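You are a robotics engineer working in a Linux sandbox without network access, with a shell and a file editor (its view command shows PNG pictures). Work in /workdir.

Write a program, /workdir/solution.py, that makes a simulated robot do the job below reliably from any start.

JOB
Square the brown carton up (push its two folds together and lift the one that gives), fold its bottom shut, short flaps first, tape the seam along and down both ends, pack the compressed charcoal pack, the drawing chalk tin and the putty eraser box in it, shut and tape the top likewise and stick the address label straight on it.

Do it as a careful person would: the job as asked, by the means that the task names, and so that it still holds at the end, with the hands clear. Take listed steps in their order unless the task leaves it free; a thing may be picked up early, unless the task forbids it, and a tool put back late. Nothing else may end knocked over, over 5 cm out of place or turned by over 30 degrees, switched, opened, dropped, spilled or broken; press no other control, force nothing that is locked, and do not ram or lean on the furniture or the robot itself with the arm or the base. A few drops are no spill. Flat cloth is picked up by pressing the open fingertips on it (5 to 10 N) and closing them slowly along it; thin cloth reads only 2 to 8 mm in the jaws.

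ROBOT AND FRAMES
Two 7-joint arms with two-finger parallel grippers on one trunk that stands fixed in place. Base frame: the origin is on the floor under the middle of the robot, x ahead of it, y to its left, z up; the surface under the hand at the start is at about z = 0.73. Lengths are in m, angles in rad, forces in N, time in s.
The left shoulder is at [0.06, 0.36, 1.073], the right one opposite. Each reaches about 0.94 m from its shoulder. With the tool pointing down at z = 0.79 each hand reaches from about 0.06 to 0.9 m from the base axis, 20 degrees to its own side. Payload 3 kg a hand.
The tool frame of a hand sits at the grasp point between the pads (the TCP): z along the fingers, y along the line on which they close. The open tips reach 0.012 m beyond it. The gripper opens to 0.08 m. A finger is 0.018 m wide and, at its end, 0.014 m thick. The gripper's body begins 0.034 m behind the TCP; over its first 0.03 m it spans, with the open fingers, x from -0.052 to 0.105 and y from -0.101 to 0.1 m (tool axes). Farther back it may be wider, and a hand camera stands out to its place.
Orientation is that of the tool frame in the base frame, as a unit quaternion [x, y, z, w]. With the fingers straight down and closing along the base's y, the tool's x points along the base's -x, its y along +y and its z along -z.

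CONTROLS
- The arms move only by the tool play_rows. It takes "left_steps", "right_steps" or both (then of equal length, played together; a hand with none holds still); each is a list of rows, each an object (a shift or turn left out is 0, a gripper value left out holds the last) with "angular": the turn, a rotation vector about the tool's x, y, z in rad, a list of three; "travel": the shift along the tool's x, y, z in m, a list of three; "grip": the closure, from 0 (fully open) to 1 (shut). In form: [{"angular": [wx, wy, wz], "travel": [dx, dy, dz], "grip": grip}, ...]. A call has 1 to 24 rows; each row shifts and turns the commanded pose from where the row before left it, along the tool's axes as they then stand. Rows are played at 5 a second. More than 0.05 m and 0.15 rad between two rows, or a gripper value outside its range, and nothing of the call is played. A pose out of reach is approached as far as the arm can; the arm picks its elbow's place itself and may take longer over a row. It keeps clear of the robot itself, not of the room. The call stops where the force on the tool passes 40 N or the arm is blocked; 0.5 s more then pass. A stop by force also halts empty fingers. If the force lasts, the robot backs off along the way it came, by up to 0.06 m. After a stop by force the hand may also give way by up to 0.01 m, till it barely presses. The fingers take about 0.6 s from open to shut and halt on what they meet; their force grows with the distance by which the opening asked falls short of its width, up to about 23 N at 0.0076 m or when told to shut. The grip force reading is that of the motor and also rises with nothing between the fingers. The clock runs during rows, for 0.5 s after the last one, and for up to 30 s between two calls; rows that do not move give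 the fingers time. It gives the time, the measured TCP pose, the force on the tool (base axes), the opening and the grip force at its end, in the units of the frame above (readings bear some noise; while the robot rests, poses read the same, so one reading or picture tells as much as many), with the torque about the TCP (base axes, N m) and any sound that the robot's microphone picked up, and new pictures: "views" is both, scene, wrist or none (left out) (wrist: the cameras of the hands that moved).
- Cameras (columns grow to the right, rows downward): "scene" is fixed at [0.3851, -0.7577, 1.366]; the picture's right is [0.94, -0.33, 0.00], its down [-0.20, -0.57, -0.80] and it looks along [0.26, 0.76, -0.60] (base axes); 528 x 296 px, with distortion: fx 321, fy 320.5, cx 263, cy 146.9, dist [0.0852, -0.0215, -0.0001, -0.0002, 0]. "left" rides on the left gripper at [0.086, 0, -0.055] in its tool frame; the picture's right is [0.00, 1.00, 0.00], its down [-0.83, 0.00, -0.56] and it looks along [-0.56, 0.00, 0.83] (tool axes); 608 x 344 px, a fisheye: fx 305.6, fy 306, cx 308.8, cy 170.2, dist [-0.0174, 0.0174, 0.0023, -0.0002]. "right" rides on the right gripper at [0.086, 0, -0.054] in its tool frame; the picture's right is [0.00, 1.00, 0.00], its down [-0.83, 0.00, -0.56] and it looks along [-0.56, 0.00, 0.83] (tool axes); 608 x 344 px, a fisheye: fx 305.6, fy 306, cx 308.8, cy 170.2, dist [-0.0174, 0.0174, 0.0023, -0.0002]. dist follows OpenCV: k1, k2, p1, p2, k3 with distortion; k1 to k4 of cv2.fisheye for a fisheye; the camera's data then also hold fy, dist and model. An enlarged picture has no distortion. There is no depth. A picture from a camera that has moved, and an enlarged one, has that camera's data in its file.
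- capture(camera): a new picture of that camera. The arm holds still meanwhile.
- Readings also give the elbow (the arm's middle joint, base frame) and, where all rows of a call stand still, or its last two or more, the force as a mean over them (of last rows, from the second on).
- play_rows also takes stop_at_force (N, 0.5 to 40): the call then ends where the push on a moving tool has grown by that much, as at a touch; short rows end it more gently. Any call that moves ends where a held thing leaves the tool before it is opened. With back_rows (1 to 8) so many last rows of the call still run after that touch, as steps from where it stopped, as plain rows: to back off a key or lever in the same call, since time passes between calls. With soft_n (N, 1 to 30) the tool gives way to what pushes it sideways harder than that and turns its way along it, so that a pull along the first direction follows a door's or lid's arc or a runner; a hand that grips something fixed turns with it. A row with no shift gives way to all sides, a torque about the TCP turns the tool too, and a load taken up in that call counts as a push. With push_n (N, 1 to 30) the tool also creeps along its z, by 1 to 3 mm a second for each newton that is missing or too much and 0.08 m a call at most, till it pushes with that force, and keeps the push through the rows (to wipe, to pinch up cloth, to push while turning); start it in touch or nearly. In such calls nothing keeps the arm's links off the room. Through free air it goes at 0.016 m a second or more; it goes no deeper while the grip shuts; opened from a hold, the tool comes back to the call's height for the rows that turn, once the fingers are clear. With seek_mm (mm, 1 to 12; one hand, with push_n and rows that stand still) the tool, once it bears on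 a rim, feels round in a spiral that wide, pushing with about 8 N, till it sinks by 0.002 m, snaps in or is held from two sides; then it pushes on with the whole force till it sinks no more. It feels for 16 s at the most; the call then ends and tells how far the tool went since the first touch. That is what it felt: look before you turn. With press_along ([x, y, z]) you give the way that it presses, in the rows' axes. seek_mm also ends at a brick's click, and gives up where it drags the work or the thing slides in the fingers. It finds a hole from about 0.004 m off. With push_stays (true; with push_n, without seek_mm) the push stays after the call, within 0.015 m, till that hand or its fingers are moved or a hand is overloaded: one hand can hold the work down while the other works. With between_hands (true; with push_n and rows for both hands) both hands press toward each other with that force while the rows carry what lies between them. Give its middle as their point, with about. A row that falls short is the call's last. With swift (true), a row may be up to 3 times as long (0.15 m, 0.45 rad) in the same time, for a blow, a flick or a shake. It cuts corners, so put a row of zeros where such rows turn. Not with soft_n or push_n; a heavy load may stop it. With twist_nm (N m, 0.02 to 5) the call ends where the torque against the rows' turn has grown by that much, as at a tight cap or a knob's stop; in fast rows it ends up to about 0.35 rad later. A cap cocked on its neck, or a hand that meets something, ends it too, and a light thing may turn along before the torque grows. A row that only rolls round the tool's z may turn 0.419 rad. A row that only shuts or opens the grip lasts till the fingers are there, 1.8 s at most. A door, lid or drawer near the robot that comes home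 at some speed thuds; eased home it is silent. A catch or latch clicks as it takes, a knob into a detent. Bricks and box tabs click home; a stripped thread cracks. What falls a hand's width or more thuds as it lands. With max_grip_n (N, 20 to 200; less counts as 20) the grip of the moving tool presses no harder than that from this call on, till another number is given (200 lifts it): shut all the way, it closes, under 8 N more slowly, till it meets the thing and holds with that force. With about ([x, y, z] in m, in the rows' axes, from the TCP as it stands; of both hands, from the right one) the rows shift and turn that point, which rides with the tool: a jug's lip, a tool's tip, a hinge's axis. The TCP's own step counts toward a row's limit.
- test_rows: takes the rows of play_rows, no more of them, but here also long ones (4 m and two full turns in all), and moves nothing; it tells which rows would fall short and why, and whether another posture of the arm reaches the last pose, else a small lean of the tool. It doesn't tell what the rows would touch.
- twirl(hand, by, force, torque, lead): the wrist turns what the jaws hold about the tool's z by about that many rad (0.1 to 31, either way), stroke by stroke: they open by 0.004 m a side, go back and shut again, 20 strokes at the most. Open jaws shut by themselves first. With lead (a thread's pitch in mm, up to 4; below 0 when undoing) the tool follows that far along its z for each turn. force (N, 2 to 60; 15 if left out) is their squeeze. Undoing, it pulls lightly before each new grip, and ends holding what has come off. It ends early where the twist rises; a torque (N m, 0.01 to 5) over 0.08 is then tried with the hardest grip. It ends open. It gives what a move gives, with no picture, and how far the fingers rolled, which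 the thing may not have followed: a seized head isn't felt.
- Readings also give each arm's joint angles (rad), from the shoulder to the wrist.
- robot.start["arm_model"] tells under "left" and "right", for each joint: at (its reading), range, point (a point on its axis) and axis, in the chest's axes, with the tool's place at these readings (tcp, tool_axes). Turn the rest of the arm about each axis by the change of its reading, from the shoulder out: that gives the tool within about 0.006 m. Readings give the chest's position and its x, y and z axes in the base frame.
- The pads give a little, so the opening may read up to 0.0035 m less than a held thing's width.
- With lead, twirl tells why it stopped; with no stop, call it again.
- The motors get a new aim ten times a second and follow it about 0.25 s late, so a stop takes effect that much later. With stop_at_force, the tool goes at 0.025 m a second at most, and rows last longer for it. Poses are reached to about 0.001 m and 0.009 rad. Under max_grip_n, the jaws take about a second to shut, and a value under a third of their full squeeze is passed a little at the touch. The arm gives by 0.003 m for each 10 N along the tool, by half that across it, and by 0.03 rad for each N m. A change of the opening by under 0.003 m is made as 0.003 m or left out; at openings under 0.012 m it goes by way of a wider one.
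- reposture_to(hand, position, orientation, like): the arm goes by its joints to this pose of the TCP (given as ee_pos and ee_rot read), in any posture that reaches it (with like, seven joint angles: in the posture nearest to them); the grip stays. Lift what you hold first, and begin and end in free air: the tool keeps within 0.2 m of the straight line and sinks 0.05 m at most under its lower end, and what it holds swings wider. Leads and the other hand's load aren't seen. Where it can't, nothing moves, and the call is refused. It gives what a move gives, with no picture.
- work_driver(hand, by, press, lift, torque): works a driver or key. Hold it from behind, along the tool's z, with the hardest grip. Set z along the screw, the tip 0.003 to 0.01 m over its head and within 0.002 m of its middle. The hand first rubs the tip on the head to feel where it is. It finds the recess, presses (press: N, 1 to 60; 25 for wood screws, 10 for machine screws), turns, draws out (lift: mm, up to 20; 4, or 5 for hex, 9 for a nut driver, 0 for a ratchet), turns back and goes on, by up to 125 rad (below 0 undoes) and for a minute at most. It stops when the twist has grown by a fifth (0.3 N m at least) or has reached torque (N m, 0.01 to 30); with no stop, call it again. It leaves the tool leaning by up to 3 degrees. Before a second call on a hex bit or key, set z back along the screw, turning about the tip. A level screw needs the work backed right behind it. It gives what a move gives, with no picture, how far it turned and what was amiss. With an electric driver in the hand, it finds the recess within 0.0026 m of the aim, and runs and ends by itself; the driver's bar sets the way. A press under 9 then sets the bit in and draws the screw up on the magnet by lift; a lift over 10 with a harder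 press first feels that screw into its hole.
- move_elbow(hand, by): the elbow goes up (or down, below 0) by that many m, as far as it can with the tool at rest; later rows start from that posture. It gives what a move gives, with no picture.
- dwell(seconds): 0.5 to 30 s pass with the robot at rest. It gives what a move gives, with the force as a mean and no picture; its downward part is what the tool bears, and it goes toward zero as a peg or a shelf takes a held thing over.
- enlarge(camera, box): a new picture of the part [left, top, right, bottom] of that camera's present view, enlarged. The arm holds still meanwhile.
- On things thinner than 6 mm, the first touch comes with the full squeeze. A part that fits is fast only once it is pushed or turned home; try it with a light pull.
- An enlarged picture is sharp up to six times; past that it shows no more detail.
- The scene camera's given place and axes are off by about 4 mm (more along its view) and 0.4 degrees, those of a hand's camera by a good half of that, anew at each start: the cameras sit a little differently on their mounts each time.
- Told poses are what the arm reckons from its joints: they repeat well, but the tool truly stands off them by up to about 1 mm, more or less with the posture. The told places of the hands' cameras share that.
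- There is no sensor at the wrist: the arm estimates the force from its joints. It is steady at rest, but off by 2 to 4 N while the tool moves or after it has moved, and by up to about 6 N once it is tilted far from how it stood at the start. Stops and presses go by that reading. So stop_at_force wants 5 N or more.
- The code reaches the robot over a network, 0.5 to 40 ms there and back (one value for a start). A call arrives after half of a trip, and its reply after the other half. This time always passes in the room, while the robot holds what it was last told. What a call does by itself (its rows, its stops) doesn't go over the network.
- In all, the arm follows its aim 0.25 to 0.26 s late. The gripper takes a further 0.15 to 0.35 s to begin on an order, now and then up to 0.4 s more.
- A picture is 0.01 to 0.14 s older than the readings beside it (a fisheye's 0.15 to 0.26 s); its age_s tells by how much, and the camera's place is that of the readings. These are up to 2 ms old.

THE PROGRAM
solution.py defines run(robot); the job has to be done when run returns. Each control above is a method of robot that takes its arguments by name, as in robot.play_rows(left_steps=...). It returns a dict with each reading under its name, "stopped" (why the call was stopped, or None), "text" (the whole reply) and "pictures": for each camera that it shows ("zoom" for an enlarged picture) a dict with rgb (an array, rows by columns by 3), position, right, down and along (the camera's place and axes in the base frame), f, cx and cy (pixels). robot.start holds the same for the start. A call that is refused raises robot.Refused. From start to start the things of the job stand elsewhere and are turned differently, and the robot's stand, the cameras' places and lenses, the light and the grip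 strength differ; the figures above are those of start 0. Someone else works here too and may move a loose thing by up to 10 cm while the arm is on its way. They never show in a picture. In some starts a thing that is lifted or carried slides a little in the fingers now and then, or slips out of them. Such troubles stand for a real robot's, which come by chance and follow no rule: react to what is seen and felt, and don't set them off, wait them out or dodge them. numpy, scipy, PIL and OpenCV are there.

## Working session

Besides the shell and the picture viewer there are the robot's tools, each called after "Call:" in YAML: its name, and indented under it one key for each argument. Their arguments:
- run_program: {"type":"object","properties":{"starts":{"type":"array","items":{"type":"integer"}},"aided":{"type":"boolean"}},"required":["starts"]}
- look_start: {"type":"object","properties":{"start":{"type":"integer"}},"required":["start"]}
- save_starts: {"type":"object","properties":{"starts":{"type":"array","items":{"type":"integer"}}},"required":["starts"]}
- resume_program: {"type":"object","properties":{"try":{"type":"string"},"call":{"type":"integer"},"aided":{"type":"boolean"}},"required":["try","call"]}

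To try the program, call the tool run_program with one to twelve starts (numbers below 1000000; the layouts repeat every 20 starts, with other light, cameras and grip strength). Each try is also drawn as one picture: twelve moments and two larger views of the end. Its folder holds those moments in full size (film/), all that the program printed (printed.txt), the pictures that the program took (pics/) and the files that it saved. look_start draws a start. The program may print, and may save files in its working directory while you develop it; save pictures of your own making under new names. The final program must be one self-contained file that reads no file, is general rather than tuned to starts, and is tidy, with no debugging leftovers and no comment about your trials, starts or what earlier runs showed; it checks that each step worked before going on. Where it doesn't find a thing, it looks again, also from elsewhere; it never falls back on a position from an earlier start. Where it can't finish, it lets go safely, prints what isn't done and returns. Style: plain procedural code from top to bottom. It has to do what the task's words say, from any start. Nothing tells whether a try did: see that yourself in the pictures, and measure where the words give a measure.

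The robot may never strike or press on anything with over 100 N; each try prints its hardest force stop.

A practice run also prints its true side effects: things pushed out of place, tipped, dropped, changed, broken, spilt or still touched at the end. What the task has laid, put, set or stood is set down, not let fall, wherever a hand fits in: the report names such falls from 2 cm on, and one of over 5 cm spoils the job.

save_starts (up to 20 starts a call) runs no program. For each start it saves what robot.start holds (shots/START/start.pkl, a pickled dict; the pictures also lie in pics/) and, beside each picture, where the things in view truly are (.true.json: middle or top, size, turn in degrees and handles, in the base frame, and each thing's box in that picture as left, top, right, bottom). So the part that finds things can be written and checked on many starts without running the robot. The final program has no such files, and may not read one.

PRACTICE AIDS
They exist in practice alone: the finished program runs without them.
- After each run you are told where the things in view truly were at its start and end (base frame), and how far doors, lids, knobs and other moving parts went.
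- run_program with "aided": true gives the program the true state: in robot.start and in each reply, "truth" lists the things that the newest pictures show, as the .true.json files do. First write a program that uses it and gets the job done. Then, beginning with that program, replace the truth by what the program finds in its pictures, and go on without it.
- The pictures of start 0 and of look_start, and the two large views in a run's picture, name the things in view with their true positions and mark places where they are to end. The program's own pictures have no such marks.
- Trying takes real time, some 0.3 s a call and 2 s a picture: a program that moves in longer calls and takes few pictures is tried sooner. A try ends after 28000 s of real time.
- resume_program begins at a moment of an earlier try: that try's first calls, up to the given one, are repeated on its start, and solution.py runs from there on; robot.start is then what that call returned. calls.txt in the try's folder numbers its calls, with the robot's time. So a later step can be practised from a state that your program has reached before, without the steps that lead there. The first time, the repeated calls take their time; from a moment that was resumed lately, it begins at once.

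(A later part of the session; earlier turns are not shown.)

```bash
cd /workdir && cat src/b_shapes.py src/d_vision.py; cat mk.py
```

```text
# ---------------------------------------------------------------- shapes, as arrays of four-cornered faces

BLOCK_FACES = np.array([[[int(bit) for bit in f"{corner:03b}"] for corner in face] for face in
                        ((0, 1, 3, 2), (4, 5, 7, 6), (0, 1, 5, 4), (2, 3, 7, 6), (0, 2, 6, 4), (1, 3, 7, 5))])


def block(pose, low, high):
    return apply(pose, np.where(BLOCK_FACES, high, low))


def carton_shape(corner=90, upper=(0, 0, 0, 0), lower=0):
    """corner is the angle between the walls; upper, how far the left, right, far and near flaps are folded in."""
    x, y = HALF_WIDTH * cos(corner), HALF_WIDTH * sin(corner)
    walls = ((placed(x, y, 0, 0), HALF_LENGTH, LONG_HINGE, LONG_FLAP),
             (placed(-x, -y, 0, 180), HALF_LENGTH, LONG_HINGE, LONG_FLAP),
             (placed(HALF_LENGTH, 0, 0, corner - 180), HALF_WIDTH, SHORT_HINGE, SHORT_FLAP),
             (placed(-HALF_LENGTH, 0, 0, corner), HALF_WIDTH, SHORT_HINGE, SHORT_FLAP))
    faces = []
    for (wall, half, hinge, flap), fold in zip(walls, upper):
        faces.append(block(wall, (-half, 0, -hinge), (half, CARD, hinge)))
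        for end, angle in ((wall, fold), (wall @ turn(Y, 180), lower)):
            faces.append(block(end @ shift(z=hinge) @ turn(X, angle), (0.002 - half, 0, 0), (half - 0.002, CARD, flap)))
    return np.concatenate(faces)


def lying_frame(x, y, yaw, corner):
    """The carton's frame when it lies on the long wall whose middle is at x, y."""
    return placed(x, y, TABLE + CARD, yaw) @ turn(X, 90) @ shift(HALF_WIDTH * cos(corner), HALF_WIDTH * sin(corner))


def lying_shape(x, y, yaw, corner):
    return apply(lying_frame(x, y, yaw, corner), carton_shape(corner))


def flat_shape(x, y, yaw, corner=2):
    """The flat carton, with the middle between its two folds at x, y."""
    return lying_shape(x - HALF_WIDTH * cos(yaw), y - HALF_WIDTH * sin(yaw), yaw, corner)


def standing_shape(x, y, yaw, corner, *upper):
    return apply(placed(x, y, TABLE + ON_FLAPS, yaw), carton_shape(corner, upper))


def upright_shape(x, y, yaw, corner, *upper):
    return apply(placed(x, y, TABLE + ON_BOTTOM, yaw), carton_shape(corner, upper, 90))


def drum(middle, radius, half, sides):
    rim = np.array([(radius * cos(angle), radius * sin(angle), 0) for angle in np.linspace(0, 360, sides + 1)])
    mantle = [(a - half * Z, b - half * Z, b + half * Z, a + half * Z) for a, b in zip(rim, rim[1:])]
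    ends = [np.vstack([0 * Z, rim[i:i + 3]]) + end * half * Z for i in range(0, sides, 2) for end in (-1, 1)]
    return np.concatenate([mantle, ends]) + middle


def gun_frame(x, y, yaw, tilt=0, pitch=0):
    """tilt turns the tape gun off its side, and pitch turns it about the axis of its roll."""
    height = ROLL_RADIUS * abs(sin(tilt)) + ROLL_HEIGHT * abs(cos(tilt))
    return placed(x, y, TABLE + height, yaw) @ turn(X, tilt) @ turn(Z, pitch)


GUN_RED = np.concatenate([block(shift(), *HANDLE_BOX), drum(ROLL_HALF * Z, HUB_RADIUS, 0.001, 18)])
GUN_PLATE = np.array([(x, y, -ROLL_HEIGHT) for x, y in ((-0.075, 0.013), (0.026, 0.015), (0.06, -0.053), (-0.075, -0.044),
                                                       (0.109, -0.058), (0.103, -0.063))])[[[0, 1, 2, 3], [1, 4, 5, 2]]]
GUN_WHOLE = np.concatenate([block(shift(), *HANDLE_BOX), drum(0, ROLL_RADIUS, ROLL_HALF, 18), GUN_PLATE,
                            drum(ROLLER * (1, 1, 0), ROLLER_RADIUS, ROLL_HALF, 6),
                            block(placed(0.042, 0.036, 0, -50), (0, 0, -ROLL_HALF), (0.112, 0.0005, ROLL_HALF))])


def gun_shape(x, y, yaw):
    """The handle and the hub of the tape gun, as it lies on its side."""
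    return apply(gun_frame(x, y, yaw), GUN_RED)


def fallen_gun_shape(*numbers):
    return apply(gun_frame(*numbers), GUN_WHOLE)


def sheet_shape(length, width, height):
    """The shape of a level rectangle, by its x, y and yaw."""
    corners = [[(x * length / 2, y * width / 2, 0) for x, y in ((-1, -1), (1, -1), (1, 1), (-1, 1))]]
    return lambda x, y, yaw: apply(placed(x, y, height, yaw), corners)


def goods_shape(name, foot):
    """The coloured part of a thing whose underside is at that height, by its x, y and yaw."""
    colour, (length, width, height) = GOODS[name]
    if colour == "print":
        return sheet_shape(length - 0.006, width - 0.006, foot + height)
    half = np.array([length / 2 - 0.001, width / 2 - 0.001])
    return lambda x, y, yaw: block(placed(x, y, foot, yaw), (*-half, 0), (*half, height - 0.001))


# ---------------------------------------------------------------- seeing

SURE, LIKELY = 0.8, 0.55       # shares of an outline that match


def ramp(values, zero, one):
    return np.clip((values - zero) / (one - zero), 0, 1)


def disc(size):
    return cv2.getStructuringElement(cv2.MORPH_ELLIPSE, (size, size))


def project(view, points):
    """Fisheye pixels of points in the base frame."""
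    x, y, z = np.moveaxis(apply(np.linalg.inv(view["camera"]), points), -1, 0)
    radius = np.hypot(x, y) + 1e-9
    angle = np.arctan2(radius, z)
    scale = angle * np.polyval([*view["dist"][3::-1], 1], angle ** 2) / radius
    return np.stack([view["cx"] + view["f"] * x * scale, view["cy"] + view["fy"] * y * scale], axis=-1)


def table_colour(hand, logs):
    """The table's colour in a picture: at first that of the greenest large part, later that of what looks alike."""
    if hand not in STATE["green"]:
        green = cv2.blur(2 * logs[..., 1] - logs[..., 0] - logs[..., 2], (9, 9))
        STATE["green"][hand] = np.median(logs[np.abs(green - np.percentile(green, 90)) < 0.06], axis=0)
    off = logs - STATE["green"][hand]
    alike = (np.ptp(off, axis=2) < 0.12) & (off[..., 1] > -1)
    if alike.mean() > 0.08:
        STATE["green"][hand] = np.median(logs[alike], axis=0)
    return STATE["green"][hand]


def make_view(hand, picture, tool, opening):
    """A picture with its camera's pose, its colours balanced on the green table, and the fingers blanked out."""
    view = {key: picture[key] for key in ("f", "fy", "cx", "cy", "dist")}
    told = np.eye(4)
    told[:3] = np.column_stack([picture[key] for key in ("right", "down", "along", "position")])
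    told[:3, :3] = Rotation.from_matrix(told[:3, :3]).as_matrix()
    view.update(hand=hand, told=told, camera=told @ STATE["mount"][hand])

    logs = np.log(cv2.GaussianBlur(np.asarray(picture["rgb"], np.float32), (0, 0), 0.6) + 3)
    logs = logs - table_colour(hand, logs)
    view.update(red=logs[..., 0] - logs[..., 1] - 0.21, blue=logs[..., 2] - logs[..., 1] - 0.14,
                light=logs.mean(axis=2), hidden=np.zeros(logs.shape[:2], np.uint8))

    for side in (-1, 1):
        finger = [(x, side * (opening / 2 + y), z) for x in (-0.014, 0.014)
                  for y, z in ((-0.002, 0.015), (0.018, 0.015), (-0.002, -0.034), (0.042, -0.034))]
        cv2.fillConvexPoly(view["hidden"], cv2.convexHull(project(view, apply(tool, finger)).astype(np.int32)), 1)
    return view


def colour_map(view, colour):
    """How well each pixel fits a colour, from 0 to 1; not a number where the fingers hide the view."""
    red, blue, light = view["red"], view["blue"], view["light"]
    yellow = np.minimum(ramp(blue, -0.35, -0.75), ramp(red + 0.3 * blue, 0.06, -0.02))
    if colour == "light":
        fits = light
    elif colour == "tape":     # more orange than card from above, and glossier from the side
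        fits = cv2.blur(red - blue + light, (5, 5))
    elif colour == "brown":
        fits = np.minimum(ramp(red, -0.15, 0.13), ramp(blue, -0.1, -0.22)) * (1 - yellow)
    elif colour == "green":
        fits = ramp(np.hypot(red + 0.21, blue + 0.14), 0.18, 0.1)
    elif colour == "red":
        fits = np.minimum(ramp(red, 0.3, 0.8), ramp(red + blue, -0.1, 0.5))
    elif colour == "gun":
        bright = np.fmax(ramp(red - blue, 0.6, 0.9), colour_map(view, "red"))
        steel = ramp(np.hypot(cv2.blur(red, (3, 3)), cv2.blur(blue, (3, 3))), 0.17, 0.12) * ramp(light, 0.45, 0.3)
        fits = np.maximum(bright, cv2.erode(steel, disc(3)) * cv2.dilate(bright, disc(61)))
    elif colour == "yellow":
        fits = yellow * ramp(red, -0.12, 0)
    elif colour == "teal":
        fits = ramp(red, -0.28, -0.5) * ramp(light, -2.1, -1.7)
    elif colour == "print":
        ground = cv2.morphologyEx(light, cv2.MORPH_OPEN, disc(9))
        tint = cv2.dilate(np.hypot(*(cv2.blur(hue, (5, 5)) for hue in (red, blue))), disc(3))
        fits = ramp(np.exp(light) - np.exp(ground), 0.08, 0.2) * ramp(ground, 0.1, -0.1) * ramp(tint, 0.22, 0.16)
    else:
        fits = ramp(light, 0.15, 0.55) * ramp(np.hypot(red, blue), 0.26, 0.1)
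    if colour in ("yellow", "teal", "print", "white", "gun"):
        fits = cv2.morphologyEx(fits, cv2.MORPH_CLOSE, disc({"print": 21, "gun": 15}.get(colour, 9)))
    return np.where(view["hidden"], np.nan, fits).astype(np.float32)


def sample(view, colour, points):
    """The colour's fit at a table of points in the base frame; not a number where they are out of sight."""
    if ("map", colour) not in view:
        view["map", colour] = colour_map(view, colour)
    pixels = project(view, points).astype(np.float32)
    return cv2.remap(view["map", colour], pixels[..., 0], pixels[..., 1], cv2.INTER_LINEAR, borderValue=np.nan)


def on_edges(faces, edge, share):
    starts, ends = faces.reshape(-1, 3), np.roll(faces, -1, axis=1).reshape(-1, 3)
    return starts[edge] + share[:, None] * (ends - starts)[edge]


def outline(faces, view):
    """Spots on a shape's outline in a view: each one's edge, its share along that edge, and the way outward."""
    eye = view["camera"][:3, 3]
    runs = (np.roll(faces, -1, axis=1) - faces).reshape(-1, 3)
    counts = np.round(np.linalg.norm(runs, axis=1) / 0.008).astype(int)
    edge = np.repeat(np.arange(len(runs)), counts)
    share = np.concatenate([(np.arange(count) + 0.5) / max(count, 1) for count in counts])
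    rays = on_edges(faces, edge, share) - eye
    across = np.cross(runs[edge], rays)
    across /= np.linalg.norm(across, axis=1, keepdims=True)
    fences = np.cross(faces - eye, runs.reshape(faces.shape)).reshape(-1, 3)

    def covered(step):
        sides = ((rays + step * across) @ fences.T > 0).reshape(len(rays), -1, 4).sum(axis=2)
        return (sides % 4 == 0).any(axis=1)

    ahead, behind = covered(0.0003) | covered(0.005), covered(-0.0003) | covered(-0.005)
    keep = ahead != behind
    return edge[keep], share[keep], np.where(ahead[:, None], -across, across)[keep]


def edge_targets(faces, view, colour, span):
    """Where the colour ends near each visible spot of the outline, as (edge, share, way outward, point, offset)."""
    edge, share, outward = outline(faces, view)
    points = on_edges(faces, edge, share)
    offsets = np.arange(-span - 0.004, span + 0.00401, 0.00025)
    profiles = sample(view, colour, points[:, None] + offsets[:, None] * outward[:, None])
    seen = ~np.isnan(profiles[:, np.abs(offsets) < 0.004]).any(axis=1)
    kernel = np.sign(np.arange(16, -17, -1)) * np.hanning(35)[1:-1]
    drops = np.lib.stride_tricks.sliding_window_view(profiles, 33, axis=1) @ kernel / kernel[:16].sum()
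    drops = np.nan_to_num(drops) * (1 - 0.3 * np.abs(offsets[16:-16]) / span)
    found = seen & (drops.max(axis=1) > 0.2)
    offset = offsets[16:-16][drops.argmax(axis=1)]
    targets = points + offset[:, None] * outward
    match = (found & (np.abs(offset) < 0.003)).sum() / max(seen.sum(), 0.4 * len(seen), 1)
    return edge[found], share[found], outward[found], targets[found], match


def mount_error(numbers):
    return shift(*numbers[:3]) @ turn(numbers[3:], 1)


def fit(views, colour, shape, guess, spread, mounts=False):
    """Adjusts a shape's numbers till its outline lies on the colour's edges. Gives them, and the share that matches.

    With mounts, six more numbers for each hand tell how its camera sits off the told place.
    """
    count = len(guess)
    guess = np.r_[guess, np.zeros(12 * mounts)]
    spread = np.r_[spread, np.tile(np.repeat((0.001, 0.1), 3), 2 * mounts)]

    def faces_in_views(steps):
        numbers = guess + steps * spread
        faces = shape(*numbers[:count])
        if not mounts:
            return [faces] * len(views)
        errors = dict(zip(HANDS, numbers[count:].reshape(2, 6)))
        return [apply(view["camera"] @ np.linalg.inv(view["told"] @ mount_error(errors[view["hand"]])), faces)
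                for view in views]

    def misses(steps):
        return np.concatenate([steps] + [1000 * np.sum((on_edges(faces, edge, share) - points) * outward, axis=1)
                                         for faces, (edge, share, outward, points, _) in zip(faces_in_views(steps), targets)])

    best = np.zeros(len(guess))
    for span in (0.02, 0.012, 0.006, 0.004):
        targets = [edge_targets(faces, view, colour, span) for faces, view in zip(faces_in_views(best), views)]
        best = least_squares(misses, best, loss="cauchy", f_scale=200 * span, max_nfev=8).x
    match = np.mean([edge_targets(faces, view, colour, 0.006)[-1] for faces, view in zip(faces_in_views(best), views)])
    return guess + best * spread, match


def search(views, colour, shape, guess, reach, yaws, step):
    """The x, y and yaw on a grid round the guess at which the shape best fits the colour."""
    line = np.arange(-np.ceil(reach / step), np.ceil(reach / step) + 1) * step
    moves = np.array([(x, y, 0) for x in line for y in line if np.hypot(x, y) < reach + step])
    best = (-np.inf, guess)
    for yaw in yaws:
        faces = shape(*guess[:2], guess[2] + yaw, *guess[3:])
        scores = np.zeros(len(moves))
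        for view in views:
            edge, share, outward = outline(faces, view)
            pick = np.linspace(0, len(edge) - 1, 60).astype(int)
            points = on_edges(faces, edge[pick], share[pick]) + moves[:, None]
            for side in (-1, 1):
                fits = sample(view, colour, points + side * step * outward[pick])
                scores -= side * np.nan_to_num(fits - 0.5).mean(axis=1)
        if scores.max() > best[0]:
            x, y, _ = moves[scores.argmax()]
            best = (scores.max(), (guess[0] + x, guess[1] + y, guess[2] + yaw, *guess[3:]))
    return best[1]


def pictures(hands):
    return [make_view(hand, call("capture", camera=hand)["pictures"][hand], tool(hand), reading(hand, "opening"))
            for hand in hands]


def look_at(point, hands, heading, distance, dip):
    """Pictures of a point, each hand looking from its own side."""
    travel({hand: within_reach(hand, lookout(point, -SIDE[hand] * heading, distance, dip)) for hand in hands})
    return pictures(hands)


def spot(views, colour, shape, guess, spread, reach=0.13, yaws=range(-30, 31, 10), step=0.012):
    """Fits a shape at the guess, and searches round it where that is no good."""
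    numbers, match = fit(views, colour, shape, guess, spread)
    if match > SURE:
        return numbers, match
    searched = fit(views, colour, shape, search(views, colour, shape, guess, reach, yaws, step), spread)
    return searched if searched[1] > match else (numbers, match)


def find_carton(height, *forms):
    """Looks at the carton with both hands' cameras, from further sides if need be.

    A form is a shape, a guess at its angles and their spread. Gives the first shape that fits well, or else the best
    one, and its numbers.
    """
    for heading, distance, reach, swing in ((45, 0.45, 0.13, 30), (65, 0.5, 0.2, 90), (55, 0.42, 0.3, 90)):
        STATE["views"] = look_at((*STATE["carton"][:2], TABLE + height), HANDS, heading, distance, 46)
        fits = []
        for shape, angles, spread in forms:
            fits.append(spot(STATE["views"], "brown", shape, (*STATE["carton"], *angles), (0.03, 0.03, 10, *spread),
                             reach, range(-swing, swing + 1, 10)))
            if fits[-1][1] > SURE:
                break
        best = np.argmax([match for _, match in fits])
        numbers, match = fits[best]
        if match > LIKELY:
            STATE["carton"] = numbers[:3]
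            return forms[best][0], numbers
    raise Trouble("the carton is not seen as it should be")


def find_small(hand, name, colour, shape, reach=0.13):
    """Looks for a thing with one hand's camera, from further sides if need be."""
    x, y, _ = STATE[name]
    for heading, distance, wider in ((0, 0.36, 0), (50, 0.4, 0.05), (-40, 0.5, 0.2)):
        views = look_at((x, y, TABLE + 0.03), [hand], heading, distance, 64)
        numbers, match = spot(views, colour, shape, STATE[name], (0.03, 0.03, 20), reach + wider, range(-180, 180, 15), 0.01)
        if match > LIKELY:
            STATE[name] = numbers
            return views
    raise Trouble(f"the {name} is not to be seen")


def fit_fallen_gun(views, rest, reach):
    """A pose of the tape gun near one of its rests, and how well it matches; not at all if its handle is not red."""
    numbers, match = spot(views, "gun", fallen_gun_shape, (*STATE["tape gun"], *rest), (0.03, 0.03, 20, 3, 15),
                          reach, range(-180, 180, 15))
    handle = apply(gun_frame(*numbers), [[HANDLE - back * X for back in np.arange(0.015, 0.105, 0.005)]])
    return numbers, match * (np.mean(np.fmax.reduce([sample(view, "red", handle) for view in views]) > 0.5) > 0.6)


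def find_gun():
    """The tape gun's x, y, yaw, tilt and pitch, however it has come to rest."""
    views = []
    for heading, distance, reach in ((20, 0.4, 0.15), (70, 0.42, 0.25), (0, 0.5, 0.3), (50, 0.55, 0.4)):
        views = views[-1:] + look_at((*STATE["tape gun"][:2], TABLE + 0.03), [RIGHT], heading, distance, 60)
        numbers, match = spot(views[-1:], "red", gun_shape, STATE["tape gun"], (0.03, 0.03, 20), reach, range(-180, 180, 15))
        if match > SURE:
            STATE["tape gun"] = numbers
            return (*numbers, 0, 0)
        if len(views) > 1:
            (x, y, yaw, tilt, pitch), match = max((fit_fallen_gun(views, rest, reach) for rest in GUN_RESTS), key=lambda found: found[1])
            if match > 0.2:
                STATE["tape gun"] = (x, y, wrap(yaw + pitch * round(cos(tilt))))
            if match > 0.4:
                return (*STATE["tape gun"], tilt, pitch * abs(round(sin(tilt))))
    raise Trouble("the tape gun is not to be seen")


def hover_over(hand, name, colour, shape, hover_of, gap):
    """Brings a hand close to a thing, till a look from there shows the thing where the hand expects it."""
    for _ in range(4):
        travel({hand: hover_of(*STATE[name])}, TABLE + 0.2, gap)
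        STATE["views"] = pictures([hand])
        numbers, match = spot(STATE["views"], colour, shape, STATE[name], (0.03, 0.03, 20), step=0.008)
        if match <= LIKELY:
            find_small(hand, name, colour, shape)
            continue
        distance, angle = apart(hover_of(*numbers), hover_of(*STATE[name]))
        STATE[name] = numbers
        if distance < 0.012 and angle < 6:
            return numbers
    raise Trouble(f"the {name} is not seen clearly enough")


#!/usr/bin/env python3
# mk.py final | mk.py [last] | mk.py resume <try> <first> [last]
import sys,glob,base64,os
src=''.join(open(f'/workdir/src/{f}.py').read() for f in ('a_head','b_shapes','c_robot','d_vision','e_steps'))
a=sys.argv[1:]
if a[:1]==['final']: src=''.join(l for l in src.splitlines(True) if not l.rstrip().endswith('# dbg'))
if a[:1]!=['final']:
    first,last,call,res=0,99,0,None
    if a[:1]==['resume']:
        first=int(a[2]); f=glob.glob(f'/workdir/runs/{a[1]}*/state_{first:02d}_*.pkl'); assert len(f)==1,f; f=f[0]
        call=int(f[:-4].split('_')[-1]); res=base64.b64encode(open(f,'rb').read()).decode(); last=int(a[3]) if a[3:] else 99
        print('resume',f.split('/')[-2],'call',call)
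    elif a: last=int(a[0])
    src+=f'\n\nFIRST,LAST,FIRST_CALL,RESYNC,RESUME={first},{last},{call},False,{res!r}\nINJECT={os.environ.get("INJECT")}\n'+open('/workdir/src/z_dbg.py').read()
open('/workdir/solution.py','w').write(src); compile(src,'solution.py','exec')
```

```bash
cd /workdir && cat src/z_dbg.py; cat lg; ls runs | tail -30; cat runs/119_start213/dbg.txt | head -60
```

```text
# ================================================================ development only
import pickle, base64, time, traceback
np.set_printoptions(suppress=True, linewidth=170, precision=3)
import builtins
ARM_MODEL={'left': {'at': [0.12863, 0.07767, 0.09966, 2.02284, -0.00942, 1.04161, 0.23335], 'range': [[-2.86234, 2.86234], [-1.72788, 1.72788], [-2.86234, 2.86234], [0.10472, 3.03687], [-2.86234, 2.86234], [-0.57596, 3.12414], [-3.64774, 2.07694]], 'point': [[0.06, 0.36, 0.0], [0.06, 0.36, 0.0], [0.0843, 0.3569, 0.315], [0.1644, 0.3382, 0.3087], [0.5277, 0.2529, 0.186], [0.5277, 0.2529, 0.186], [0.6133, 0.2327, 0.079]], 'axis': [[0.0, 0.0, -1.0], [0.1283, 0.9917, 0.0], [-0.0769, 0.01, -0.997], [0.226, 0.9741, -0.0077], [-0.8399, 0.1989, 0.5049], [0.2307, 0.973, 0.0004], [-0.0001, -0.0004, 1.0]], 'slides': [False, False, False, False, False, False, False], 'tcp': [0.6133, 0.2327, -0.021], 'tool_axes': [[-1.0, -0.0006, -0.0001], [-0.0006, 1.0, 0.0004], [0.0001, 0.0004, -1.0]]}, 'right': {'at': [0.08063, 0.05061, 0.06475, 2.00311, -0.00401, 1.08786, 0.14643], 'range': [[-2.86234, 2.86234], [-1.72788, 1.72788], [-2.86234, 2.86234], [0.10472, 3.03687], [-2.86234, 2.86234], [-0.57596, 3.12414], [-3.64774, 2.07694]], 'point': [[0.06, -0.36, 0.0], [0.06, -0.36, 0.0], [0.0759, -0.3587, 0.3156], [0.1574, -0.3468, 0.3114], [0.5318, -0.2916, 0.2063], [0.5318, -0.2916, 0.2063], [0.6189, -0.2787, 0.0993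]], 'axis': [[0.0, 0.0, 1.0], [-0.0805, 0.9968, 0.0], [0.0504, 0.0041, 0.9987], [-0.1449, 0.9894, 0.0033], [0.8762, 0.1298, -0.4642], [-0.1467, 0.9892, -0.0002], [0.0003, -0.0002, -1.0]], 'slides': [False, False, False, False, False, False, False], 'tcp': [0.6189, -0.2787, -0.0007], 'tool_axes': [[-1.0, -0.0008, -0.0003], [-0.0008, 1.0, -0.0002], [0.0003, -0.0002, -1.0]]}}
_dbgf = open('dbg.txt', 'w')
def print(*a):
    t = ' '.join(str(x) for x in a); _dbgf.write(t + '\n'); _dbgf.flush()
    if t.startswith(('Trouble', 'Not done', 'The carton is', 'Traceback', 'end #', '!')): builtins.print(('[%s #%d] ' % (DBG.get('step'), DBG['n']) + t)[:900 if t.startswith('Traceback') else 170])
DBG = {'n': FIRST_CALL, 'T': {}, 'fresh': {}, 'k': 0, 'log': []}
_call, _make_view, _fit, _attempt, _begin, _run, _spot, _plan, _play = call, make_view, fit, attempt, begin, run, spot, plan_places, play
SHORT = {'brown': 'brown carton', 'red': 'red tape gun', 'gun': 'red tape gun', 'print': 'compressed charcoal pack', 'teal': 'drawing chalk tin', 'yellow': 'putty eraser box', 'white': 'address label'}
def note(r):
    tr = r.get('truth')
    if tr:
        tr = tr['things'] if isinstance(tr, dict) else tr
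        DBG['fresh'] = {t['name']: t for t in tr}; DBG['T'].update(DBG['fresh'])
def call(control, **a):
    r = _call(control, **a); DBG['n'] += 1; note(r)
    extra = [l for l in r['text'].split('\n') if l and not l.startswith(('stops so far', 'hardest press', 'time', 'left_', 'right_', 'chest', 'left joints', 'right joints', 'truth'))]
    import sys
    f = sys._getframe(1); names = []
    while f and len(names) < 3:
        if f.f_code.co_name not in ('play', 'move', 'both', '<listcomp>', '<lambda>', 'attempt', 'trouble_in', 'run', '<genexpr>'): f.f_code.co_name == "call" or names.append("%s:%d" % (f.f_code.co_name, f.f_lineno))
        f = f.f_back
    DBG['log'].append('%d t%.0f %s %s | %s | %s | %s' % (DBG['n'], r.get('time', 0), control[:4], '<'.join(names[:2]), ' '.join('%s%s F%s o%.4f E%s' % (h[0].upper(), reading(h, 'ee_pos'), reading(h, 'contact_force'), reading(h, 'opening'), np.round(reading(h, 'elbow'), 2)) for h in HANDS if control == 'dwell' or h + '_steps' in a or a.get('hand') == h), angles(), ' '.join(extra)[:200]))
    if extra and 'stop_at_force' not in a and control != 'capture': print('   #%d' % DBG['n'], names[0], ' '.join(extra)[:160])
    return r
def angles():
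    T = DBG['fresh']; c = T.get('brown carton')
    s = ' '.join(''.join(w[0] for w in k.split()[2:]) + '=%.0f' % t['now'] for k, t in sorted(T.items()) if 'now' in t and abs(t['now']) > 1.5 and 'back wall' not in k and 'right wall' not in k)
    return s + (' c%s y%.0f t%.0f' % (c['centre'], c['yaw'], c['tilt']) if c else '')
def make_view(hand, picture, tool, opening):
    v = _make_view(hand, picture, tool, opening); DBG['k'] += 1; v['id'] = DBG['n']
    p = {k: x for k, x in picture.items() if k != 'rgb'}
    pickle.dump(dict(hand=hand, picture=p, tool=tool, opening=opening, truth=DBG['fresh'], mount=STATE['mount'], green=dict(STATE['green'])), open('view%03d.pkl' % DBG['n'], 'wb'))
    return v
def true_pose(colour, shape):
    T = DBG['fresh']; t = T.get(SHORT[colour])
    if not t: return None
    x, y, a = *t['centre'][:2], t['yaw']
    if colour in ('red', 'gun'): return x + 0.0355 * cos(a) - 0.0085 * sin(a), y + 0.0355 * sin(a) + 0.0085 * cos(a), a
    if colour == 'white': return x, y, a + 90
    if shape is flat_shape: return x + 0.08 * cos(a), y + 0.08 * sin(a), a
    if shape in (standing_shape, upright_shape):
        b = T.get('brown carton back wall')
        return b and ((x + b['centre'][0]) / 2, (y + b['centre'][1]) / 2, a)
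    return x, y, a
def fit(views, colour, shape, guess, spread, mounts=False):
    t0 = time.process_time(); n, q = _fit(views, colour, shape, guess, spread, mounts); t = true_pose(colour, shape)
    print('  fit %s %s %s q%.2f (%.3f %.3f %.1f)%s%s' % (views[0].get('id'), colour, getattr(shape, '__name__', '')[:4].strip('<lam') if colour != 'brown' else shape.__name__[:4], q, *n[:3], ' ' + str(np.round(n[3:]).astype(int)) if len(n) > 3 and not mounts else '',
          ' err %.1f %.1f %.1f' % ((n[0] - t[0]) * 1000, (n[1] - t[1]) * 1000, wrap(n[2] - t[2], 180)) if t else ''), angles().split(' c[')[0] if len(n) > 3 and t and not mounts else '')
    if mounts: print('  mounts', (n[3:].reshape(2, 6) * [1000, 1000, 1000, 1, 1, 1]).round(1).tolist())
    return n, q
def plan_places(*a):
    _plan(*a); print('  places', {k: tuple(round(float(x), 3) for x in v[:2]) for k, v in STATE['place'].items()})
def begin(robot):
    robot.start.setdefault('arm_model', ARM_MODEL)
    _begin(robot); note(robot.start)
    if RESUME: STATE.update(pickle.loads(base64.b64decode(RESUME)))
    if RESUME and RESYNC: STATE['aim'] = {h: tool(h) for h in HANDS}
class Stop(Exception): pass
def attempt(step, *a, **k):
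    index = DBG['step'] = DBG.get('step', -1) + 1
    if index is not None:
        if index < FIRST: return True
        if index > LAST: raise Stop()
        pickle.dump({k: v for k, v in STATE.items() if k not in ('robot', 'readings', 'views', 'heard')}, open('state_%02d_%d.pkl' % (index, DBG['n']), 'wb'))
        print('== %d %s  #%d t%.0f' % (index, JOB[index][0], DBG['n'], STATE['readings']['time']))
    return _attempt(step, *a, **k)
def run(robot):
    try: _run(robot)
    except Stop: pickle.dump({k: v for k, v in STATE.items() if k not in ('robot', 'readings', 'views', 'heard')}, open('state_%02d_%d.pkl' % (LAST + 1, DBG['n']), 'wb'))
    except Exception: print(traceback.format_exc())
    print('end #%d t%.0f cpu %.0f' % (DBG['n'], STATE['readings']['time'], time.process_time()))
    open('log.txt', 'w').write('\n'.join(DBG['log']) + '\n')

# ---- fault injection: INJECT = {'gun': [row numbers of successive carries], 'goods': [...]} or 'random'
INJECT = globals().get('INJECT')
_call2, _seize, _pow, _cut, _pinch_gun = call, seize, press_on_wall, cut_tape, pinch_gun
def seize(hand, name, *a):
    ok = _seize(hand, name, *a); DBG['air'] = None
    import sys
    if ok and INJECT and name != 'carton' and sys._getframe(1).f_code.co_name in ('take_gun', 'take_goods') and sys._getframe(2).f_code.co_name in ('run_gun', 'pack'):
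        kind = 'gun' if name == 'tape gun' else 'goods'
        if 'plan' not in DBG:
            rng = np.random.default_rng(int(abs(STATE['robot'].start['left_ee_pos'][0]) * 1e4 + np.asarray(STATE['robot'].start.get('pictures', {}).get('left', {}).get('rgb', [0])).sum() % 9973))
            DBG['plan'] = {k: list(v(rng) if callable(v) else v) for k, v in INJECT.items()}
            print('! plan', DBG['plan'])
        if DBG['plan'].get(kind): DBG['air'] = DBG['plan'][kind].pop(0) or None
    return ok
def press_on_wall(*a):
    DBG['air'] = None
    return _pow(*a)
def call(control, **a):
    hand = next((h for h in HANDS if STATE['held'][h]), None)
    rows = a.get(f'{hand}_steps')
    if not (DBG.get('air') and rows) or 'grip' in rows[0] or 'stop_at_force' in a: return _call2(control, **a)
    if DBG['air'] > len(rows):
        DBG['air'] -= len(rows); return _call2(control, **a)
    i = DBG['air'] - 1; DBG['air'] = None
    a = {k: [dict(r) for r in v[:i + 4]] for k, v in a.items()}
    a[f'{hand}_steps'][i]['grip'] = max(0, 1 - (STATE['width'][hand] + 0.014) / JAWS)
    r = dict(_call2(control, **a)); _call2('dwell', seconds=0.5)
    print('! dropped', STATE['held'][hand], np.round(tool(hand)[:3, 3], 2))
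    r['stopped'] = 'stopped in row 1: the held thing left the tool'; r['text'] += r['stopped']
    return r
#!/bin/sh
# lg <try> <from> <to> [pattern]: compact log
awk -v a=$2 -v b=$3 '$1>=a && $1<=b' /workdir/runs/$1*/log.txt | grep -v ' capt ' | grep -E "${4:-.}" | sed 's/E\[[^]]*\]//g; s/<[a-z<][^|]*//; s/; the commanded pose.*//; s/, /,/g; s/  */ /g; s/ play / /; s/stops so far: [0-9]*//' | cut -c1-250
111_start116
111_start117
111_start118
111_start119
111_start120
111_start121
111_start122
111_start123
112_start124
112_start125
112_start126
112_start127
112_start128
112_start129
112_start130
112_start131
112_start132
112_start133
113_start130
114_start130
115_start130
116_start130
117_start130
118_start130
119_start201
119_start202
119_start208
119_start213
119_start216
119_start219
== 0 find the carton  #0 t0
  fit 2 brown flat q0.80 (0.557 -0.191 -77.7) 
  fit 6 brown flat q0.96 (0.554 -0.187 -77.7) err -2.3 2.0 0.3 
  fit 2 brown flat q1.00 (0.558 -0.189 -77.9) err 1.6 0.3 0.1 
  mounts [[3.4, -1.3, -0.3, -0.4, -0.0, 0.2], [-1.6, -0.4, 1.1, -0.1, -0.4, 0.3]]
  places {'flat': (0.62, -0.298), 'folding': (0.59, -0.16), 'taping': (0.62, -0.185), 'packing': (0.56, -0.19), 'turned': (0.56, -0.26), 'aside': (0.6, -0.702)}
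== 1 put the tape gun aside  #10 t13
  fit 15 red gun_ q1.00 (0.656 -0.497 27.8) err 2.1 4.0 0.8 
== 2 square the carton up  #24 t38
  fit 29 brown flat q1.00 (0.558 -0.189 -78.0) err 1.3 0.4 -0.0 
  fit 38 brown flat q1.00 (0.620 -0.296 -89.7) err 0.6 0.3 -0.7 
  fit 58 brown lyin q0.93 (0.621 -0.262 -90.1) [92] err -0.3 0.5 -0.1 lw=92
== 3 stand the carton on end  #59 t108
  fit 62 brown lyin q0.93 (0.621 -0.263 -90.1) [92] err 0.0 0.5 -0.1 lw=92
  fit 76 brown stan q0.97 (0.588 -0.157 -40.0) [87  2  1  2  0] err 1.3 1.0 0.0 lw=87
== 4 fold the bottom's short flaps  #77 t138
  fit 80 brown stan q0.97 (0.588 -0.157 -40.0) [87  2  1  2  0] err 1.2 1.0 0.0 lw=87
   #89 call:1748 stopped in row 1 (left hand): the held thing left the tool; the commanded pose is now the measured one
   #92 call:1748 stopped in row 1 (right hand): the held thing left the tool; the commanded pose is now the measured one
  fit 102 brown stan q0.91 (0.587 -0.157 -40.1) [89  2  1 88 88] err 0.9 0.8 -0.1 lbf=90 lw=89 rbf=92
== 5 fold the bottom's long flaps  #103 t184
  fit 106 brown stan q0.93 (0.587 -0.157 -39.9) [89  2  1 88 88] err 0.9 1.0 0.1 lbf=90 lw=89 rbf=92
  fit 118 brown stan q0.89 (0.623 -0.185 -0.1) [88  2  4 88 88] err 0.1 -0.1 -0.1 lbf=90 lw=88 rbf=92
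  fit 126 brown stan q0.89 (0.622 -0.185 -0.9) [88 53 56 88 88] err 0.2 0.8 -0.9 bbf=51 fbf=52 lbf=90 lw=88 rbf=92
== 6 tape the bottom  #127 t230
  fit 129 brown stan q0.89 (0.622 -0.185 -1.2) [88 53 56 88 88] err 0.1 0.9 -1.2 bbf=51 fbf=52 lbf=90 lw=88 rbf=92
  fit 134 red gun_ q1.00 (0.598 -0.699 0.2) err 2.4 2.5 0.2 
  fit 138 red gun_ q1.00 (0.598 -0.699 0.5) 
! plan {'gun': [31, 37, 0]}
   #146 call:1754 heard: thud
! dropped tape gun [ 0.79 -0.3   1.05]
Trouble: the tape gun slipped out of the jaws
  fit 154 brown stan q0.81 (0.616 -0.183 -1.2) [88 55 53 88 88] err -0.1 1.3 -1.2 bbf=52 fbf=52 lbf=90 lw=88 rbf=91
  fit 159 red gun_ q0.00 (0.790 -0.296 0.5) err -19.0 -88.9 -82.5 
  fit 159 red gun_ q0.35 (0.811 -0.207 78.8) err 1.8 0.8 -4.2 
  fit 161 red gun_ q0.00 (0.790 -0.296 0.5) err -19.0 -88.9 -82.5 
  fit 161 red gun_ q0.90 (0.810 -0.206 -97.3) err 1.2 1.7 -0.3 
  fit 168 brown stan q0.83 (0.559 -0.433 0.7) [88 56 54 88 88] err -0.2 1.0 -0.3 bbf=53 fbf=53 ftf=8 lbf=90 lw=88 rbf=91
  fit 173 red gun_ q0.95 (0.811 -0.208 -96.8) err 1.7 -0.2 0.2 
  fit 186 red gun_ q1.00 (0.603 -0.702 -0.6) err 2.2 3.1 0.4 
  fit 195 brown stan q0.76 (0.559 -0.094 -0.3) [88 55 54 88 88] err 0.1 2.7 -1.3 bbf=53 btf=8 fbf=53 ftf=5 lbf=90 lw=88 rbf=91
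  fit 195 brown stan q0.77 (0.559 -0.094 -0.3) [88 55 54 88 88] err 0.1 2.7 -1.3 bbf=53 btf=8 fbf=53 ftf=5 lbf=90 lw=88 rbf=91
  fit 195 brown stan q0.37 (0.559 -0.093 -0.9) [ 88 -15  32  -9   8] err 0.5 4.4 -1.9 bbf=53 btf=8 fbf=53 ftf=5 lbf=90 lw=88 rbf=91
  fit 195 brown stan q0.43 (0.559 -0.093 -0.9) [88 12 41 -9  9] err 0.5 4.4 -1.9 bbf=53 btf=8 fbf=53 ftf=5 lbf=90 lw=88 rbf=91
  fit 195 brown stan q0.41 (0.559 -0.093 -0.8) [88 -9 -1 88 88] err 0.4 4.4 -1.8 bbf=53 btf=8 fbf=53 ftf=5 lbf=90 lw=88 rbf=91
  fit 195 brown stan q0.41 (0.559 -0.093 -0.8) [88 -9 -1 88 88] err 0.4 4.4 -1.8 bbf=53 btf=8 fbf=53 ftf=5 lbf=90 lw=88 rbf=91
  fit 195 brown stan q0.25 (0.560 -0.092 -0.5) [ 88 -29 -30 -10   0] err 0.5 4.9 -1.5 bbf=53 btf=8 fbf=53 ftf=5 lbf=90 lw=88 rbf=91
  fit 195 brown stan q0.26 (0.560 -0.091 0.2) [ 87 -33 -39 -11  11] err 0.6 5.6 -0.8 bbf=53 btf=8 fbf=53 ftf=5 lbf=90 lw=88 rbf=91
  fit 195 brown stan q0.30 (0.560 -0.092 -0.5) [ 88 -29 -30  88  88] err 0.5 4.9 -1.5 bbf=53 btf=8 fbf=53 ftf=5 lbf=90 lw=88 rbf=91
  fit 195 brown stan q0.31 (0.560 -0.091 0.3) [ 87 -33 -39 142  88] err 0.5 5.7 -0.7 bbf=53 btf=8 fbf=53 ftf=5 lbf=90 lw=88 rbf=91
  fit 195 brown stan q0.75 (0.559 -0.094 -0.6) [88 55 54 88 88] err 0.1 3.1 -1.6 bbf=53 btf=8 fbf=53 ftf=5 lbf=90 lw=88 rbf=91
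  fit 195 brown stan q0.74 (0.559 -0.095 -1.0) [89 54 57 87 88] err 0.1 2.2 -2.0 bbf=53 btf=8 fbf=53 ftf=5 lbf=90 lw=88 rbf=91
  fit 195 brown stan q0.77 (0.559 -0.094 -0.3) [88 55 54 88 88] err 0.0 2.7 -1.3 bbf=53 btf=8 fbf=53 ftf=5 lbf=90 lw=88 rbf=91
  fit 195 brown stan q0.76 (0.559 -0.094 -0.3) [88 55 54 88 88] err 0.1 2.7 -1.3 bbf=53 btf=8 fbf=53 ftf=5 lbf=90 lw=88 rbf=91
  fit 195 brown stan q0.63 (0.559 -0.095 0.2) [88 82 87 90 90] err 0.3 1.8 -0.8 bbf=53 btf=8 fbf=53 ftf=5 lbf=90 lw=88 rbf=91
  fit 195 brown stan q0.71 (0.559 -0.094 -0.2) [ 88 125  56 112  90] err 0.3 2.9 -1.2 bbf=53 btf=8 fbf=53 ftf=5 lbf=90 lw=88 rbf=91
  fit 201 red gun_ q1.00 (0.603 -0.702 -0.6) err 2.4 3.0 0.4 
  fit 210 brown stan q0.67 (0.619 -0.179 -0.1) [88 54 53 88 88] err 0.0 2.1 -1.1 bbf=53 btf=5 fbf=53 ftf=8 lbf=90 lw=88 rbf=91
  fit 210 brown stan q0.66 (0.619 -0.179 -0.1) [88 54 53 88 88] err 0.1 2.2 -1.1 bbf=53 btf=5 fbf=53 ftf=8 lbf=90 lw=88 rbf=91
  fit 210 brown stan q0.34 (0.619 -0.185 2.7) [ 87   3   0 -19  -9] err 0.0 -4.1 1.7 bbf=53 btf=5 fbf=53 ftf=8 lbf=90 lw=88 rbf=91
```

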